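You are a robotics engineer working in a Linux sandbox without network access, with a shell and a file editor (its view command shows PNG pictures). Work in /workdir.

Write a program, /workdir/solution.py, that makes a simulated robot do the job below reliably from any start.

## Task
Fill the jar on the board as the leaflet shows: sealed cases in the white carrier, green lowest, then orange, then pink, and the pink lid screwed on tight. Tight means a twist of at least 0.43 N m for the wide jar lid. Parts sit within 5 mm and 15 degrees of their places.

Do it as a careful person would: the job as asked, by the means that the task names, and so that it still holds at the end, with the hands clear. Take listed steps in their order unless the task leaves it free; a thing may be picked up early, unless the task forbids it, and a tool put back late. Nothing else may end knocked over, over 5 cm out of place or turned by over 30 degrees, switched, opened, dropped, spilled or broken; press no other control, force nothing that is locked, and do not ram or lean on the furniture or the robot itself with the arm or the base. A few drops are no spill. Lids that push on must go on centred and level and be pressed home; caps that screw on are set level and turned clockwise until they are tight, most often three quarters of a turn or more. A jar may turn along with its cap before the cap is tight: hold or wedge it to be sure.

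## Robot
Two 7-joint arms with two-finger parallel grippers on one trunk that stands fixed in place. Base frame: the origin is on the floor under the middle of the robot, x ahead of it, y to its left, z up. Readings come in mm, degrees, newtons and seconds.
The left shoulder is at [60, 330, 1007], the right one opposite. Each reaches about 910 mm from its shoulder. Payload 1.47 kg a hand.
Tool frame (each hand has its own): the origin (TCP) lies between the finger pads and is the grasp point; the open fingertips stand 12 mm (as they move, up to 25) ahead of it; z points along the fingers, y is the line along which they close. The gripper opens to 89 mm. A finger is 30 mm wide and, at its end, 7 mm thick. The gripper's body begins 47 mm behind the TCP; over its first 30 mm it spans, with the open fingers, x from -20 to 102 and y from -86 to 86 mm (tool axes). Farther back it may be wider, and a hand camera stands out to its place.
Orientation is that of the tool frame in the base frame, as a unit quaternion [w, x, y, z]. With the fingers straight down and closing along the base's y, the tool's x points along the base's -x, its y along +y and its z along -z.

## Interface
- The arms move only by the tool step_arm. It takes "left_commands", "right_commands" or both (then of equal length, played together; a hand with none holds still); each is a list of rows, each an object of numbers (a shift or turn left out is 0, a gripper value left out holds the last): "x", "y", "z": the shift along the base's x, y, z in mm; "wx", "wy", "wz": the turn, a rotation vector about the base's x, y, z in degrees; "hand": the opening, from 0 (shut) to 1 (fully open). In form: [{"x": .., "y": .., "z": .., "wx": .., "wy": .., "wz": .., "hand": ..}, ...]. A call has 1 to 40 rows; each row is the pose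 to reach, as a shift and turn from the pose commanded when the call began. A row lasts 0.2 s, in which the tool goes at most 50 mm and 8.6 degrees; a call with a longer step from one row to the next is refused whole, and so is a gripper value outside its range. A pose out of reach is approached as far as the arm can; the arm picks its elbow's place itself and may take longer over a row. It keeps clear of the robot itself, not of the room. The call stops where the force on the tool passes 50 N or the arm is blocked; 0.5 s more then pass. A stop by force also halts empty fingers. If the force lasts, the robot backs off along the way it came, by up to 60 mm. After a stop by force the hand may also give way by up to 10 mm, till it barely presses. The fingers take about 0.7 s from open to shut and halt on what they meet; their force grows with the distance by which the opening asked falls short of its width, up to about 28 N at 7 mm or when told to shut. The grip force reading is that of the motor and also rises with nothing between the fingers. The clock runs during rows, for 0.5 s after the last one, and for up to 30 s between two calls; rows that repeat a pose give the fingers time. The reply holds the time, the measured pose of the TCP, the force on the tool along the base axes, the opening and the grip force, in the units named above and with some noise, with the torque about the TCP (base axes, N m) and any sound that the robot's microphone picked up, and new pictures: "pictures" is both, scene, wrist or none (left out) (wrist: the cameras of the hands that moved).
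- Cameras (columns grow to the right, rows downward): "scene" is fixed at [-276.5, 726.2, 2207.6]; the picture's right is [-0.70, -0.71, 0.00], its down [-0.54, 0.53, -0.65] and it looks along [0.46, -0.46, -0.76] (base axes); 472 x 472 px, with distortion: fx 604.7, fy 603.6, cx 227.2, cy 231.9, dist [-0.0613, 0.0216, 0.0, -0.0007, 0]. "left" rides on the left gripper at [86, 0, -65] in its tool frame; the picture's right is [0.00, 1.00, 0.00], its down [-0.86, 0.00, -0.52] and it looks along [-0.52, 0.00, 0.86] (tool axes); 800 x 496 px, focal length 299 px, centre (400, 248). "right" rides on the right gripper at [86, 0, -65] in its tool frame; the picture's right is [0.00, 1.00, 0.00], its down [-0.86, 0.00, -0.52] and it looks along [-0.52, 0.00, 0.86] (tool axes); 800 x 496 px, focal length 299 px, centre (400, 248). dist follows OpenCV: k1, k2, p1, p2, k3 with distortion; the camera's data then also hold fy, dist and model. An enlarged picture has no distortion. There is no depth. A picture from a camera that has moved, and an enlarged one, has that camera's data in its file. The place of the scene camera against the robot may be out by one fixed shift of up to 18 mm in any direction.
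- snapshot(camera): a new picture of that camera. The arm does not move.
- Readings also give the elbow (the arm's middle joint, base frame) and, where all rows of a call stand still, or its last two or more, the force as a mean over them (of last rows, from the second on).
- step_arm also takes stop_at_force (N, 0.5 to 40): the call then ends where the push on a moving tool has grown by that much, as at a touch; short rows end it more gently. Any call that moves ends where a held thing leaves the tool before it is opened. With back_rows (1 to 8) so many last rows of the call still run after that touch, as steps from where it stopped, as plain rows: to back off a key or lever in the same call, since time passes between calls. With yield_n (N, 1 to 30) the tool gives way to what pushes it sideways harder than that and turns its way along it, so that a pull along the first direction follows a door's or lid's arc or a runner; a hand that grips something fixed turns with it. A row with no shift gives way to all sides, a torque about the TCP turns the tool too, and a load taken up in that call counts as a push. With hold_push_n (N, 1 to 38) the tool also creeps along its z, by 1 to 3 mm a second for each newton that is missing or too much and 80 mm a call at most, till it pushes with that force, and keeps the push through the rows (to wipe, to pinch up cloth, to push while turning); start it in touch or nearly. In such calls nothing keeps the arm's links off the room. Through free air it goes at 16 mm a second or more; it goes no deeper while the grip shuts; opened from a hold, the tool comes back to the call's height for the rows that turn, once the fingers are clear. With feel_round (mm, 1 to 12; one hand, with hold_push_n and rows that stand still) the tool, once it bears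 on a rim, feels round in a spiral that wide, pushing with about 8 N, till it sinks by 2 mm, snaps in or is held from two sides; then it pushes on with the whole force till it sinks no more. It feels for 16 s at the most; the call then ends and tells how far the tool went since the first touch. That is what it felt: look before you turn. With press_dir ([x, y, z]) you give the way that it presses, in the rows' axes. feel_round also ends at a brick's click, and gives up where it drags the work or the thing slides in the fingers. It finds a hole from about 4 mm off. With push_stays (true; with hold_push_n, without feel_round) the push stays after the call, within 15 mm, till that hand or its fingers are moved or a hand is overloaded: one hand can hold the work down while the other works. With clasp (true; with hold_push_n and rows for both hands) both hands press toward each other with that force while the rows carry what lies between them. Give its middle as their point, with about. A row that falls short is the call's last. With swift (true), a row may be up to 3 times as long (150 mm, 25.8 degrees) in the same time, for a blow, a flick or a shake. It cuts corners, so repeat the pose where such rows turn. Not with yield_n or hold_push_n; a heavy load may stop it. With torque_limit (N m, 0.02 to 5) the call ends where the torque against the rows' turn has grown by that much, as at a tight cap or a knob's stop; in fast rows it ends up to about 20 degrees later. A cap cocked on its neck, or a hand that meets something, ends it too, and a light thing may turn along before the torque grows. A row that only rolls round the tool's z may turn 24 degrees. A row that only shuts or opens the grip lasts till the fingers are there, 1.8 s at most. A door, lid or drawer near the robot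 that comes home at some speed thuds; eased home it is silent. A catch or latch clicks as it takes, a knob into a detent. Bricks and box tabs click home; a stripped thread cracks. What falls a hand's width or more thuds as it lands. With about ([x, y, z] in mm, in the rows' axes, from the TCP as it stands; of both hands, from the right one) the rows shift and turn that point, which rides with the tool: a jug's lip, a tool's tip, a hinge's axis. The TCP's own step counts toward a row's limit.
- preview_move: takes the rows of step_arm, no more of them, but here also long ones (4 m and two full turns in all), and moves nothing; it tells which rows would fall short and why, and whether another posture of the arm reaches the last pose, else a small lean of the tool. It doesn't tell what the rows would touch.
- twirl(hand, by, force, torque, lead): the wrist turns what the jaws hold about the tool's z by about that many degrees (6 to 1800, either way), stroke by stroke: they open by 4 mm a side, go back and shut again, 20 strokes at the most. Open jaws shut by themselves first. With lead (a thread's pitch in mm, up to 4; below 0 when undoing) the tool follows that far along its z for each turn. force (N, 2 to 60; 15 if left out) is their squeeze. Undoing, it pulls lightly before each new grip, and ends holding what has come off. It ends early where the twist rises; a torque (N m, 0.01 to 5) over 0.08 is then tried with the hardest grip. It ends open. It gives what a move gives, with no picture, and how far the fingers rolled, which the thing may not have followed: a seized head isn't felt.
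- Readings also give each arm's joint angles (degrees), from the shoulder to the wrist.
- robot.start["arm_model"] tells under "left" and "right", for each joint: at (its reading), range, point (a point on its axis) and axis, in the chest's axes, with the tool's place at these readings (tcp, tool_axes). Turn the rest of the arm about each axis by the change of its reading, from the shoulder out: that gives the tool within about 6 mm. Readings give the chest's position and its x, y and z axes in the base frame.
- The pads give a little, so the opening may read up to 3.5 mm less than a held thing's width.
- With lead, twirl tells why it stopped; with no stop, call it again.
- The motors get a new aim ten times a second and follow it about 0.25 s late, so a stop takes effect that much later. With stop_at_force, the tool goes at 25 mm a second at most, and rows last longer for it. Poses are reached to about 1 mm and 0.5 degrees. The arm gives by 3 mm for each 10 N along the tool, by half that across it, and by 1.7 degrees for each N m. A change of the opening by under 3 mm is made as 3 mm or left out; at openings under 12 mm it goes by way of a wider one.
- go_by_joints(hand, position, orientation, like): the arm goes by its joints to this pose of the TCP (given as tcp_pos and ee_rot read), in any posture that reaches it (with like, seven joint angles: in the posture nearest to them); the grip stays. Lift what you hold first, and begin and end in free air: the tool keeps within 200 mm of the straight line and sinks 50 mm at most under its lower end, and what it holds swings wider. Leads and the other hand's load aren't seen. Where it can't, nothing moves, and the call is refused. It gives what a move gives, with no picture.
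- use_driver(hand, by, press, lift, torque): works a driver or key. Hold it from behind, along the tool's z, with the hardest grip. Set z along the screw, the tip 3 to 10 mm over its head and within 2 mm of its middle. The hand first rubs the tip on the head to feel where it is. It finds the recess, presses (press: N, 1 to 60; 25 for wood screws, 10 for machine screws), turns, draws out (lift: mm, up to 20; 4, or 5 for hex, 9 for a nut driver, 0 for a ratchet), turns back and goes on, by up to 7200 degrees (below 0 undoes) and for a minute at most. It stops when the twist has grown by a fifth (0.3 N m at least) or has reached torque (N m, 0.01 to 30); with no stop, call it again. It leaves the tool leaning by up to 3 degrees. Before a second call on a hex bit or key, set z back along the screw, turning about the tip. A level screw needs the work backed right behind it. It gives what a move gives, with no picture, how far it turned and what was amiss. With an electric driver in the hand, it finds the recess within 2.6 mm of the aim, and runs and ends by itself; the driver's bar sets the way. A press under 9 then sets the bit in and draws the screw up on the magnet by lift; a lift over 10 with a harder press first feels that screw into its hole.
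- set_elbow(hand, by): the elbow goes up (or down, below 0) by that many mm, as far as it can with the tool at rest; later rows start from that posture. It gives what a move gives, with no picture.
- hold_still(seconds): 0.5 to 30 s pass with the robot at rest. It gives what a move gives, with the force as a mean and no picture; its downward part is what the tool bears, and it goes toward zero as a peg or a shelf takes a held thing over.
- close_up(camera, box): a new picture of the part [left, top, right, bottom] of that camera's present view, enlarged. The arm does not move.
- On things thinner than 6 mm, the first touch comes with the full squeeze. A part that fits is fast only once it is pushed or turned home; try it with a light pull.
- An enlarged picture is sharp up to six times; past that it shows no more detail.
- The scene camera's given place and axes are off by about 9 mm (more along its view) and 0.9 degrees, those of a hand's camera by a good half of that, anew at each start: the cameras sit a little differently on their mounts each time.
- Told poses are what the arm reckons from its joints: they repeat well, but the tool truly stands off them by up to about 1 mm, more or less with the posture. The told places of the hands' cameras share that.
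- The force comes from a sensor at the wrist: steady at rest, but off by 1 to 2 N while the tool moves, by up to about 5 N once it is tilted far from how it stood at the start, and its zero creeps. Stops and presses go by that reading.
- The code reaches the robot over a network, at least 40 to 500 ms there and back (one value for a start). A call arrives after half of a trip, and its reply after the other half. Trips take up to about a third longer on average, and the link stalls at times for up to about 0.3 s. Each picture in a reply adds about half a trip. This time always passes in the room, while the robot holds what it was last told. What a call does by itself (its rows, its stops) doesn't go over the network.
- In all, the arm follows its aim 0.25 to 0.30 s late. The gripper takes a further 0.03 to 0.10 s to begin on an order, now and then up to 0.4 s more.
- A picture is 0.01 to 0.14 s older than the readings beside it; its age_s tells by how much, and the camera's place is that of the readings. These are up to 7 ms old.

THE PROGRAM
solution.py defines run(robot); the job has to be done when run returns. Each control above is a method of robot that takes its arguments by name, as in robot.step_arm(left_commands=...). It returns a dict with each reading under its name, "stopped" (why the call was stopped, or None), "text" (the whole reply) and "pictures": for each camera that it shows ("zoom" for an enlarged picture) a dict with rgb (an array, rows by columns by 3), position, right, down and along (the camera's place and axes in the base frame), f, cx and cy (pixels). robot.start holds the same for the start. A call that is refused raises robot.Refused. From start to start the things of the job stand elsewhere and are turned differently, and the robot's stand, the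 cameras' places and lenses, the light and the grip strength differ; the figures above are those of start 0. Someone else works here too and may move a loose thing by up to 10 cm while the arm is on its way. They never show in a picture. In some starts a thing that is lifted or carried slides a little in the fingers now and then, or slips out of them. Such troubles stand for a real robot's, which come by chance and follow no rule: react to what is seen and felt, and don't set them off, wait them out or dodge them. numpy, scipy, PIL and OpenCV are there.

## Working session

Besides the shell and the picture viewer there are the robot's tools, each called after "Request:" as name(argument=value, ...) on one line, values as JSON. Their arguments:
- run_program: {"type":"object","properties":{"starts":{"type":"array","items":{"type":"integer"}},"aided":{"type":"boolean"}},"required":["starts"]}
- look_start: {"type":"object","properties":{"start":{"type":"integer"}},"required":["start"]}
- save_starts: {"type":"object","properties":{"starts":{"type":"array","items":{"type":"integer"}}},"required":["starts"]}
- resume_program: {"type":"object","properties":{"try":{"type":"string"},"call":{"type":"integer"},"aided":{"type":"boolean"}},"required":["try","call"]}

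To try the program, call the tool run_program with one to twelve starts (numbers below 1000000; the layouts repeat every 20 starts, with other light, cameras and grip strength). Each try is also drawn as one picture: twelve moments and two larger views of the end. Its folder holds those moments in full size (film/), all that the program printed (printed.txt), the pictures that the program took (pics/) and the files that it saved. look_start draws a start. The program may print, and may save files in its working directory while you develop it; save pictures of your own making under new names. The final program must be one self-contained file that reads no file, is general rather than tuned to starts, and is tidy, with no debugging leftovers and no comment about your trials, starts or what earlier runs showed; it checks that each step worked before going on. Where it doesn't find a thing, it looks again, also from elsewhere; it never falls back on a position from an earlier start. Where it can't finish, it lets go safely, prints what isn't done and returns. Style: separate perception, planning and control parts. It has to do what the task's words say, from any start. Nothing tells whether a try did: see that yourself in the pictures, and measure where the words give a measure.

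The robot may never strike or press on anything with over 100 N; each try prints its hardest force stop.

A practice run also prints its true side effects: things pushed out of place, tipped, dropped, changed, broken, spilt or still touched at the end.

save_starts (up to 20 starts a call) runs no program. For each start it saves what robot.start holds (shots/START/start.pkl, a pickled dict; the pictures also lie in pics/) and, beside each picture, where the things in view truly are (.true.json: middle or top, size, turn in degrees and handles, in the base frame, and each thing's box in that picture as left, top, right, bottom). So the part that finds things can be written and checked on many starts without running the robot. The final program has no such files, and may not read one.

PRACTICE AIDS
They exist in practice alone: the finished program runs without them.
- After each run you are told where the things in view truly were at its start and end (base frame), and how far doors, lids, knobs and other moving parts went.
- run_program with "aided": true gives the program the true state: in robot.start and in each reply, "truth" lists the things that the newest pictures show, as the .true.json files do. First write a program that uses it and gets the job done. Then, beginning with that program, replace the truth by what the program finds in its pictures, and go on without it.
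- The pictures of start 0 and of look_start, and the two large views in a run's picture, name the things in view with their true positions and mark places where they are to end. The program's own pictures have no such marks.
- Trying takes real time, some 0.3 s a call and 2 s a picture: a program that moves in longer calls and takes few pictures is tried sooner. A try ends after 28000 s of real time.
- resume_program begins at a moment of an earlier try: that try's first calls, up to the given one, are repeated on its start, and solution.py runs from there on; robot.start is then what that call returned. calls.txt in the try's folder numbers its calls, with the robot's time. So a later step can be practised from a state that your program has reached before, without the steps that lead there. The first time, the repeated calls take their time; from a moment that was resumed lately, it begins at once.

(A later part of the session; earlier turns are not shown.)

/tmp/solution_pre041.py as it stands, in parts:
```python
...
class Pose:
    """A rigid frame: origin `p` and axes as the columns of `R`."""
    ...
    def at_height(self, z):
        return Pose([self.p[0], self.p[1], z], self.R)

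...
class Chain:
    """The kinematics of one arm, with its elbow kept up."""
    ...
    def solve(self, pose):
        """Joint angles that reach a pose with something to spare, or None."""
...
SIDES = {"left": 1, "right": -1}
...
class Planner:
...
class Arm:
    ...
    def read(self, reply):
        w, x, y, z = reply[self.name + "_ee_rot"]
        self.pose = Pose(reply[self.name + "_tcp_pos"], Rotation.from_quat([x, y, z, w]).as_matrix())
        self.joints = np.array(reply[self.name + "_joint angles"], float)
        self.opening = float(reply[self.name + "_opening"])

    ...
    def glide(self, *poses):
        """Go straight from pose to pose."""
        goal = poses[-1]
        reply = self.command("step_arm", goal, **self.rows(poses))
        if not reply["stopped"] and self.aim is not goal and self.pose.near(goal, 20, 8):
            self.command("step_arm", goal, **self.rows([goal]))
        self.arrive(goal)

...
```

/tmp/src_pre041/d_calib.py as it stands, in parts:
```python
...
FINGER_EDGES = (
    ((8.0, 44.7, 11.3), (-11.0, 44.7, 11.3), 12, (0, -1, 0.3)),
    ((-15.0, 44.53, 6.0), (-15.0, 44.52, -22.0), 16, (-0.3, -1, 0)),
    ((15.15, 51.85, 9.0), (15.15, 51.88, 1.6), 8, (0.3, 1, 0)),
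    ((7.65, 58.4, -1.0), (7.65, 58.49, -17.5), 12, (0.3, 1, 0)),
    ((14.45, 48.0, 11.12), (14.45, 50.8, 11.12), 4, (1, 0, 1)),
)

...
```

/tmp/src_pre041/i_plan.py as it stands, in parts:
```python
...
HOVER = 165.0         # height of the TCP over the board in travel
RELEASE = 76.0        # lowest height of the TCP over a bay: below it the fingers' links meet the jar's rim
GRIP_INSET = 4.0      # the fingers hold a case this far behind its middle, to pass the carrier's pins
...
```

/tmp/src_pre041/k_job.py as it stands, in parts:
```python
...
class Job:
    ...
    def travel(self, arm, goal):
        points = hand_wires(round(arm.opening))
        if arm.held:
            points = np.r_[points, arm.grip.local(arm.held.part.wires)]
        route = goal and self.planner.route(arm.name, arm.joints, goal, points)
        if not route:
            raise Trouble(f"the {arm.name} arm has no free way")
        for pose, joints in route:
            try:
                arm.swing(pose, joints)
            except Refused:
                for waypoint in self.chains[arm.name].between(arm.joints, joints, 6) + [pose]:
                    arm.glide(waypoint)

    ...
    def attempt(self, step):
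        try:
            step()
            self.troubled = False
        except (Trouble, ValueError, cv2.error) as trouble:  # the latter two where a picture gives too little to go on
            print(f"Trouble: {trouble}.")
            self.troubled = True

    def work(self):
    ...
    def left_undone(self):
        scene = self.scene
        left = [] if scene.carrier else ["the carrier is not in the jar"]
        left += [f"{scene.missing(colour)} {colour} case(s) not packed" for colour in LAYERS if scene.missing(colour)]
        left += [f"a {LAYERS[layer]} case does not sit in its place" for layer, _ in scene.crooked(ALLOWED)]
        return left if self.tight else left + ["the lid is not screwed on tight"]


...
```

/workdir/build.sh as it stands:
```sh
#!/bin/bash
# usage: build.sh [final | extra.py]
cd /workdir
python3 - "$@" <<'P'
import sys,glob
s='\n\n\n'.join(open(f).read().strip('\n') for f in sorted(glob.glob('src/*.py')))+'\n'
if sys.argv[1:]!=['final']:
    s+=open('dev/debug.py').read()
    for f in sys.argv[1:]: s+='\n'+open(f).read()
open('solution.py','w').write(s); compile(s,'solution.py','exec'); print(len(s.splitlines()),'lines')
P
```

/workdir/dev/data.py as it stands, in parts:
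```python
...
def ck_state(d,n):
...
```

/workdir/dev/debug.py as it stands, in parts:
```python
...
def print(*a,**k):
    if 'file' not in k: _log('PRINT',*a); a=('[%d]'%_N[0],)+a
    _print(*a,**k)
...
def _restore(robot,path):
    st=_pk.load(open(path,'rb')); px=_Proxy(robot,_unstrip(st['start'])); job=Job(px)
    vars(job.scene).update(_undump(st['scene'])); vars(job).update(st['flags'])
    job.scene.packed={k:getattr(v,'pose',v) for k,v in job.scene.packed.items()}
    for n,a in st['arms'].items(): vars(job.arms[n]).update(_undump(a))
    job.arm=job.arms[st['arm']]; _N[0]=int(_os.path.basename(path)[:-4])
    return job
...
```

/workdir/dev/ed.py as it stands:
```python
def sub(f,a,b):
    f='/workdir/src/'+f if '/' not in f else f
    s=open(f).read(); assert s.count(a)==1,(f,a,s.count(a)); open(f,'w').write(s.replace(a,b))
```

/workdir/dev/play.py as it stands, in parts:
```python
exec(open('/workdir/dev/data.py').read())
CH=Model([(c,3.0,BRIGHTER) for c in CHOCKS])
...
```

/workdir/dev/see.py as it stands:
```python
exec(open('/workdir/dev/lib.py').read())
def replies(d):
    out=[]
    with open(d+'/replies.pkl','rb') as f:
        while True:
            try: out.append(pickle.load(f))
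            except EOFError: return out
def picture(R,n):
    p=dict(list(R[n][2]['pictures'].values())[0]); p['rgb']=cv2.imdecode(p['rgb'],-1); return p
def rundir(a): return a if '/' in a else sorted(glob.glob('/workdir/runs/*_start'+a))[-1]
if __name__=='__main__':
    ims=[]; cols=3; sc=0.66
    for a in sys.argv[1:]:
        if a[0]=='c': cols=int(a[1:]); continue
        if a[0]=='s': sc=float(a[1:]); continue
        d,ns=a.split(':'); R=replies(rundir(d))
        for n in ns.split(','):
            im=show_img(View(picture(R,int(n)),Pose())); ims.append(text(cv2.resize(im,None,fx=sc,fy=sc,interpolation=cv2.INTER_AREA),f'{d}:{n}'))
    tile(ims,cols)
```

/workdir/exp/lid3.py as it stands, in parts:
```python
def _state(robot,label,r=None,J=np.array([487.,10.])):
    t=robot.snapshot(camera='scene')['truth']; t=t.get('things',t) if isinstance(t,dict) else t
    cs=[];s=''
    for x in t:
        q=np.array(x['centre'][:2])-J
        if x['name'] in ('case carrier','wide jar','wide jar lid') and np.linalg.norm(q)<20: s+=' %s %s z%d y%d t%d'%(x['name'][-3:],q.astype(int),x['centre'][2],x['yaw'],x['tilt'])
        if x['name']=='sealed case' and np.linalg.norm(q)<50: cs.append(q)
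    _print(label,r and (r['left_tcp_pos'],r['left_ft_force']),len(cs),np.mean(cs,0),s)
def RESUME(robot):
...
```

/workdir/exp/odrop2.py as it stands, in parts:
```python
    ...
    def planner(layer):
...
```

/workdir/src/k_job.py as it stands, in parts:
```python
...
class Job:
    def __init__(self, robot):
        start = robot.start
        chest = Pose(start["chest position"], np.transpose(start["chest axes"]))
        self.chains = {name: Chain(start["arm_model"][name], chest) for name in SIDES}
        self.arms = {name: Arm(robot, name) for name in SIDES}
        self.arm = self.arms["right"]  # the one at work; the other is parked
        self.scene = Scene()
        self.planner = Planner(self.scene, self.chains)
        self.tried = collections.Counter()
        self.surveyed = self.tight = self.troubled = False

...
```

```bash
cd /workdir; python3 - <<'E'
exec(open('/workdir/dev/ed.py').read())
sub('d_calib.py','''    ((8.0, 44.7, 11.3), (-11.0, 44.7, 11.3), 12, (0, -1, 0.3)),
    ((-15.0, 44.53, 6.0), (-15.0, 44.52, -22.0), 16, (-0.3, -1, 0)),
    ((15.15, 51.85, 9.0), (15.15, 51.88, 1.6), 8, (0.3, 1, 0)),
    ((7.65, 58.4, -1.0), (7.65, 58.49, -17.5), 12, (0.3, 1, 0)),
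    ((14.45, 48.0, 11.12), (14.45, 50.8, 11.12), 4, (1, 0, 1)),
''','''    ((8.04, 44.7, 11.28), (-10.96, 44.7, 11.33), 12, (0, -1, 0.3)),
    ((-14.98, 44.53, 6.0), (-15.07, 44.52, -22.0), 16, (-0.3, -1, 0)),
    ((15.18, 51.85, 9.0), (15.15, 51.88, 1.6), 8, (0.3, 1, 0)),
    ((7.65, 58.4, -1.0), (7.6, 58.49, -17.5), 12, (0.3, 1, 0)),
    ((14.48, 48.0, 11.08), (14.48, 50.8, 11.08), 4, (1, 0, 1)),
''')
E
cat src/h_reach.py; grep -n "PRINT\|=====" runs/040_start714/log.txt | tail -30; tail -30 runs/040_start714/log.txt | cut -c1-200
```

```text
# =====================================================================================
# Planning: what an arm can reach
# =====================================================================================


class Chain:
    """The kinematics of one arm, with its elbow kept up."""

    SEED = np.array([30.0, 0, 0, 110, 0, 60, 0])
    SPARE = np.array([6.0, 6, 6, 6, 6, 6, 12])  # kept from the joints' limits

    def __init__(self, model, chest):
        self.at = np.array(model["at"], float)
        self.range = np.array(model["range"], float)
        self.points = chest.apply(model["point"])
        self.axes = unit(model["axis"]) @ chest.R.T
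        self.tool = chest * Pose(model["tcp"], Rotation.from_matrix(np.transpose(model["tool_axes"])).as_matrix())
        self.shoulder = self.points[1]
        self.stretch = np.linalg.norm(np.diff(self.points[[1, 3, 5]], axis=0), axis=1).sum() - 12
        self.wrist = self.tool.local(self.points[5])

    def forward(self, joints):
        """The tool's pose, and a point on each joint's axis and that axis."""
        frame, points, axes = Pose(), [], []
        for point, axis, R in zip(self.points, self.axes, turn(self.axes * (joints - self.at)[:, None])):
            points.append(frame.apply(point))
            axes.append(frame.R @ axis)
            frame = frame * Pose(point - R @ point, R)
        return frame * self.tool, np.array(points), np.array(axes)

    def between(self, start, end, steps):
        """The tool's poses between the steps of a straight way from one set of joint angles to another."""
        return [self.forward(joints)[0] for joints in np.linspace(start, end, steps + 1)[1:-1]]

    def at_ease(self, joints, points):
        """Whether the arm keeps off its limits, and its last two joints off the other arm's shoulder."""
        return (np.all((joints > self.range[:, 0] + self.SPARE) & (joints < self.range[:, 1] - self.SPARE))
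                and np.linalg.norm(points[5] - self.shoulder) < self.stretch
                and np.linalg.norm(points[5:, :2] - self.shoulder[:2] * [1, -1], axis=1).min() > 245)

    def solve(self, pose):
        """Joint angles that reach a pose with something to spare, or None."""
        shoulder = pose.local(self.shoulder)
        nearest = np.hypot(np.hypot(*shoulder[:2]) - np.hypot(*self.wrist[:2]), shoulder[2] - self.wrist[2])
        if nearest > self.stretch:
            return None
        joints = self.SEED.copy()
        for _ in range(30):
            tool, points, axes = self.forward(joints)
            step = tool.step_to(pose)
            error = np.r_[step[:3] / 300, np.radians(step[3:]), -np.radians(joints[2])]
            if np.abs(error).max() < 3e-4:
                joints[6] = wrap(joints[6])
                return joints if self.at_ease(joints, points) else None
            jacobian = np.vstack([np.cross(axes, tool.p - points).T / 300, axes.T, np.eye(7)[2]])
            change = np.linalg.solve(jacobian.T @ jacobian + 1e-4 * np.eye(7), jacobian.T @ error)
            joints += np.degrees(change) * min(1.0, 0.4 / np.abs(change[:6]).max())
        return None

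    def leaned_in(self, pose, pivot, most):
        """The pose, leaned about a pivot toward the shoulder no more than is needed to reach it, or None."""
        axis = unit(np.cross(UP, self.shoulder - pivot))
        for lean in np.arange(0, most + 1, 2.0):
            R = turn(lean * axis)
            leaned = Pose(pivot + R @ (pose.p - pivot), R @ pose.R)
            if self.solve(leaned) is not None:
                return leaned
        return None
688:[433 899.2] PRINT Trouble: the left arm has no free way.
689:[433 899.2] ===== recover
690:[433 899.2] PRINT Trouble: the left arm has no free way.
691:[433 899.2] ===== recover
692:[433 899.2] PRINT Trouble: the left arm has no free way.
693:[433 899.2] ===== recover
694:[433 899.2] PRINT Trouble: the left arm has no free way.
695:[433 899.2] ===== recover
696:[433 899.2] PRINT Trouble: the left arm has no free way.
697:[433 899.2] ===== recover
698:[433 899.2] PRINT Trouble: the left arm has no free way.
699:[433 899.2] ===== recover
700:[433 899.2] PRINT Trouble: the left arm has no free way.
701:[433 899.2] ===== recover
702:[433 899.2] PRINT Trouble: the left arm has no free way.
703:[433 899.2] ===== recover
704:[433 899.2] PRINT Trouble: the left arm has no free way.
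705:[433 899.2] ===== recover
706:[433 899.2] PRINT Trouble: the left arm has no free way.
707:[433 899.2] ===== recover
708:[433 899.2] PRINT Trouble: the left arm has no free way.
709:[433 899.2] ===== recover
710:[433 899.2] PRINT Trouble: the left arm has no free way.
711:[433 899.2] ===== recover
712:[433 899.2] PRINT Trouble: the left arm has no free way.
713:[433 899.2] ===== recover
714:[433 899.2] PRINT Trouble: the left arm has no free way.
715:[433 899.2] ===== leave
716:[433 899.2] PRINT Trouble: the left arm has no free way.
717:[433 899.2] PRINT Done: the jar is filled and its lid is tight.
[433 899.2] PRINT Trouble: the left arm has no free way.
[433 899.2] ===== recover
[433 899.2] PRINT Trouble: the left arm has no free way.
[433 899.2] ===== recover
[433 899.2] PRINT Trouble: the left arm has no free way.
[433 899.2] ===== recover
[433 899.2] PRINT Trouble: the left arm has no free way.
[433 899.2] ===== recover
[433 899.2] PRINT Trouble: the left arm has no free way.
[433 899.2] ===== recover
[433 899.2] PRINT Trouble: the left arm has no free way.
[433 899.2] ===== recover
[433 899.2] PRINT Trouble: the left arm has no free way.
[433 899.2] ===== recover
[433 899.2] PRINT Trouble: the left arm has no free way.
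[433 899.2] ===== recover
[433 899.2] PRINT Trouble: the left arm has no free way.
[433 899.2] ===== recover
[433 899.2] PRINT Trouble: the left arm has no free way.
[433 899.2] ===== recover
[433 899.2] PRINT Trouble: the left arm has no free way.
[433 899.2] ===== recover
[433 899.2] PRINT Trouble: the left arm has no free way.
[433 899.2] ===== recover
[433 899.2] PRINT Trouble: the left arm has no free way.
[433 899.2] ===== recover
[433 899.2] PRINT Trouble: the left arm has no free way.
[433 899.2] ===== leave
[433 899.2] PRINT Trouble: the left arm has no free way.
[433 899.2] PRINT Done: the jar is filled and its lid is tight.
```

```bash
cd /workdir; sed -n 660,688p runs/040_start714/log.txt | cut -c1-220; ./build.sh >/dev/null; cat > /tmp/r714.py <<'E'
exec(open('/workdir/dev/data.py').read())
np.set_printoptions(precision=0)
d='/workdir/runs/040_start714'
s,arms,st=ck_state(d,433); start=st['start']
chest=Pose(start["chest position"], np.transpose(start["chest axes"]))
chains={n:Chain(start["arm_model"][n],chest) for n in SIDES}; P=Planner(s,chains)
a=arms['left']; print(a['joints'],a['pose'].p,a['opening'],a['held'], chains['left'].solve(a['pose']))
R=replies(d)
for n in range(415,434):
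    c,kw,r=R[n]
    if isinstance(r,dict) and 'left_joint angles' in r: print(n,c,r['left_joint angles'],r['left_elbow'],r['left_tcp_pos'])
E
python3 /tmp/r714.py;  ./build.sh final
```

```text
[406 818.3]    fit ['lid'] sup 0.65 [ 434.5 -124.9  760.6] yaw -0.3 tilt 0.2 moved [-1.2  0.7  0.1 -0.1 -0.2  0.1]
[407 820.0] l step  [ 434.4 -125.1  828.4] err [-0.1 -0.2  0.   0.1  0.1 -0.2] open 45.9 F [0.0, -0.2, 0.4] T [0.04, 0.02, 0.0] j7 -158  
[408 821.7] l step touch [ 434.7 -124.8  810.2] err [ 0.2  0.1 -0.2  0.1  0.1 -0.2] open 45.9 F [-0.1, -0.3, 0.2] T [0.06, 0.0, 0.0] j7 -158  
[409 823.1] l step  [ 434.7 -124.9  810.4] err [ 0.2 -0.   0.   0.1  0.1 -0.2] open 27.6 F [0.0, -0.4, 0.2] T [0.07, 0.0, 0.0] j7 -158  
[410 825.2] l step  [ 435.3 -125.3  925.8] err [-0.4  0.3 -0.5  0.2  0.2 -0.1] open 27.6 F [-0.1, -0.3, -0.1] T [0.07, 0.01, 0.01] j7 -159  
[411 832.5] l go_b  [438.2  59.9 926.4] err [ 0.6 -0.2  0.1  0.1 -0.1  0.1] open 27.6 F [-0.1, -0.4, -0.1] T [0.08, 0.0, 0.0] j7 156  
[412 832.5]    view l f 427 pose drift [ 0.1 -0.5  0.2 -0.1 -0.1  0. ]
[412 832.5]    find_held sup 0.61 [ 0.7 -0.1 50.2] yaw -22.5 tilt 179.9
[412 832.5]    fit_jar sup 0.53 [437.7  59.9 760.4] yaw 0.0 tilt 0.0
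[413 834.5] l step  [438.2  59.5 913.3] err [ 0.1  0.1 -0.4 -0.  -0.  -0.1] open 27.6 F [-0.1, -0.2, 0.1] T [0.05, 0.0, 0.0] j7 155  
[414 836.4] l step touch [438.   60.  899.5] err [-0.1  0.6  8.  -0.  -0.  -0.1] open 27.6 F [-0.5, 0.3, 0.4] T [0.06, 0.06, -0.01] j7 155 stopped in row 5 (left hand): the force on the tool changed by as much 
[415 837.6] l step  [438.2  59.7 899.6] err [ 0.2 -0.3  0.1  0.   0.   0. ] open 46.5 F [0.2, -0.5, 0.4] T [0.1, 0.03, 0.0] j7 155  
[417 837.6] ROLL 154.8 220.0 220.0
[418 843.0] l step  [438.1  59.6 898.7] err [0. 0. 0. 0. 0. 0.] open 46.5 F [0.0, -0.4, 0.0] T [0.07, 0.0, 0.0] j7 176  
[419 844.0] l step  [438.   59.6 898.8] err [0. 0. 0. 0. 0. 0.] open 46.5 F [0.1, -0.5, 0.3] T [0.09, 0.02, 0.0] j7 175  
[420 845.3] l step  [438.   59.7 898.8] err [ 0.   0.1  0.  -0.1 -0.  -0. ] open 27.6 F [-0.1, -0.1, 0.5] T [0.09, 0.03, -0.01] j7 175  
[421 850.4] l step  [437.3  59.6 897.5] err [0. 0. 0. 0. 0. 0.] open 27.6 F [-0.8, 0.0, 0.1] T [0.0, 0.09, 0.04] j7 66  
[422 855.1] l step  [437.3  59.6 896.1] err [0. 0. 0. 0. 0. 0.] open 27.6 F [-0.5, 0.0, 0.3] T [0.04, -0.02, 0.05] j7 -44  
[425 869.5] l twir  [437.4  59.6 895.7] err [0. 0. 0. 0. 0. 0.] open 41.1 F [-0.2, 0.0, -0.2] T [0.02, -0.01, 0.0] j7 -33 the twist at the wrist rose to the torque asked for fingers rolled: 46.0; strokes: 2; stopped: the
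[426 870.7] l step  [437.4  59.5 895.7] err [ 0.  -0.1  0.   0.   0.   0. ] open 46.5 F [-0.3, -0.1, -0.1] T [0.02, -0.03, 0.0] j7 -33  
[429 870.7]    view l f 424 pose drift [ 0.4 -0.6  0.1 -0.1 -0.   0. ]
[429 870.7]    find_lid_on_jar sup 0.70 [ 0.  -1.  85.3] yaw 0.0 tilt 0.4
[430 896.2] l twir  [436.7  60.1 904.8] err [0. 0. 0. 0. 0. 0.] open 27.6 F [0.1, -0.2, -0.1] T [0.05, 0.03, -0.02] j7 149 it has come off its thread and is still held fingers rolled: -360.0; strokes: 3; stopped: it has 
[431 897.3] l step  [436.7  60.2 904.6] err [ 0.   0.1 -0.2  0.   0.   0. ] open 27.6 F [0.2, -0.1, -0.3] T [0.04, 0.04, -0.02] j7 149  
[431 897.3] ===== recover
[433 899.2] l step  [430.9  63.9 926.3] err [-0.  -0.3  0.  -0.1 -0.  -0.1] open 27.6 F [0.4, -0.5, -0.4] T [0.1, 0.07, 0.0] j7 147  
[433 899.2] PRINT Trouble: the left arm has no free way.
[433 899.2] ===== recover
[433 899.2] PRINT Trouble: the left arm has no free way.
[ 115.   78. -110.  126.   75.   93.  147.] [431.  64. 926.] 27.6 Thing(kind='lid', pose=<__main__.Pose object at 0x7f5875f4d610>, part=Part(solids=[<__main__.Solid object at 0x7f58768e72d0>, <__main__.Solid object at 0x7f58768e7450>], middle=14.0, radius=62.0, width=27.5, opening=46.0)) None
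415 step_arm [43.8, 3.7, -8.4, 124.4, 0.6, 51.9, 154.8] [116.1, 287.0, 1296.0] [438.2, 59.7, 899.6]
418 step_arm [98.8, 102.7, -118.6, 117.2, 88.7, 120.8, 175.5] [61.1, 35.2, 966.9] [438.1, 59.6, 898.7]
419 step_arm [98.7, 102.6, -118.6, 117.2, 88.7, 120.8, 175.4] [61.0, 35.2, 968.1] [438.0, 59.6, 898.8]
420 step_arm [98.8, 102.6, -118.6, 117.2, 88.7, 120.8, 175.4] [61.1, 34.9, 967.0] [438.0, 59.7, 898.8]
421 step_arm [101.8, 96.7, -114.4, 117.3, 84.5, 114.8, 65.8] [47.2, 33.1, 993.9] [437.3, 59.6, 897.5]
422 step_arm [103.4, 93.6, -112.3, 117.6, 82.7, 111.4, -43.7] [39.1, 32.9, 1008.0] [437.3, 59.6, 896.1]
425 twirl [105.8, 87.2, -108.7, 118.0, 78.7, 105.1, -32.9] [28.0, 36.0, 1038.1] [437.4, 59.6, 895.7]
426 step_arm [105.8, 87.2, -108.7, 118.0, 78.7, 105.1, -32.9] [28.0, 36.0, 1038.1] [437.4, 59.5, 895.7]
430 twirl [108.8, 77.5, -105.3, 118.0, 71.7, 97.0, 149.1] [17.0, 46.0, 1084.1] [436.7, 60.1, 904.8]
431 step_arm [108.8, 77.5, -105.3, 118.0, 71.7, 97.0, 149.1] [17.0, 46.0, 1084.1] [436.7, 60.2, 904.6]
433 step_arm [114.8, 78.2, -109.7, 125.6, 75.1, 93.1, 147.4] [-14.1, 52.2, 1084.2] [430.9, 63.9, 926.3]
2337 lines
```

```bash
cd /workdir; python3 - <<'E'
exec(open('/workdir/dev/ed.py').read())
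sub('k_job.py','''        route = goal and self.planner.route(arm.name, arm.joints, goal, points)
        if not route:
''','''        route = goal and self.planner.route(arm.name, arm.joints, goal, points)
        if goal and not route:
            arm.glide(arm.aim.at_height(self.scene.board.p[2] + HIGH_UP))
            route = self.planner.route(arm.name, arm.joints, goal, points)
        if not route:
''')
sub('i_plan.py','''RELEASE = 76.0 ''','''HIGH_UP = 330.0       # and where the arm needs more room to swing
RELEASE = 76.0 ''')
E
cat > exp/res714.py <<'E'
def RESUME(robot):
    job=_restore(robot,'/workdir/runs/040_start714/ck/433.pkl'); job.tight=False; job.troubled=True
    job.work(); job.attempt(job.leave); print(job.left_undone())
E
./build.sh exp/res714.py
```

```text
2512 lines
```

Request:
resume_program(try="040_start714", call=433, aided=false)

```text
start 714: the program ran to its end; ended at 1034 s after 62 calls; force stops 0; side effects: none; picture: runs/042_start714/film.png
truly, at the start (base frame, mm): case carrier middle [305.0, 60.0, 805.0], turned -60.0 degrees; sealed case middle [359.0, 245.0, 770.0], turned -53.0 degrees; sealed case middle [233.0, 313.0, 767.0], turned -37.0 degrees; sealed case middle [244.0, -159.0, 770.0], turned -103.0 degrees; sealed case middle [267.0, 239.0, 770.0], turned -120.0 degrees; sealed case middle [462.0, 194.0, 770.0], turned 177.0 degrees; sealed case middle [349.0, -233.0, 765.0], turned 63.0 degrees; sealed case middle [331.0, 332.0, 770.0], turned 22.0 degrees; sealed case middle [302.0, -50.0, 770.0], turned -98.0 degrees; sealed case middle [524.0, 260.0, 766.0], turned -24.0 degrees; wide jar lid middle [435.0, -125.0, 782.0], turned -90.0 degrees; jar leaflet middle [620.0,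 -275.0, 883.0], turned -90.0 degrees; jar lid middle [605.0, 2.0, 859.0], turned -160.0 degrees; wide jar middle [437.0, 60.0, 810.0], turned -90.0 degrees; knobbed jar middle [605.0, 2.0, 800.0], turned -160.0 degrees; jar board middle [377.0, 60.0, 759.0], turned -90.0 degrees
truly, at the end (base frame, mm): case carrier middle [438.0, 61.0, 809.0], turned 179.0 degrees; sealed case middle [455.0, 81.0, 778.0], turned 148.0 degrees; sealed case middle [449.0, 37.0, 778.0], turned 28.0 degrees; sealed case middle [411.0, 61.0, 778.0], turned -102.0 degrees; sealed case middle [449.0, 36.0, 796.0], turned 26.0 degrees; sealed case middle [455.0, 82.0, 796.0], turned 148.0 degrees; sealed case middle [411.0, 61.0, 796.0], turned -89.0 degrees; sealed case middle [412.0, 59.0, 813.0], turned -87.0 degrees; sealed case middle [454.0, 85.0, 813.0], turned 150.0 degrees; sealed case middle [452.0, 36.0, 813.0], turned 30.0 degrees; wide jar lid middle [437.0, 60.0, 867.0], turned 34.0 degrees
truly, parts that move: case lid turns from 0 (shut) to 170 (open) degrees: -0 at the start, -0 to -0 on the way, -0 at the end; case lid turns from 0 (shut) to 170 (open) degrees: -0 at the start, -0 to -0 on the way, -0 at the end; case lid turns from 0 (shut) to 170 (open) degrees: -0 at the start, -0 to -0 on the way, -0 at the end; case lid turns from 0 (shut) to 170 (open) degrees: -0 at the start, -0 to -0 on the way, -0 at the end
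[495] []
calls 495 robot s 1034.2 real s 369
```

```bash
cd /workdir; ./build.sh final; awk 'length>120' solution.py | wc -l; python3 -m pyflakes solution.py 2>&1 | head; cp solution.py /tmp/solution_043.py; rm -rf /tmp/src_043; cp -r src /tmp/src_043
```

```text
2341 lines
0
python3.13: No module named pyflakes
```

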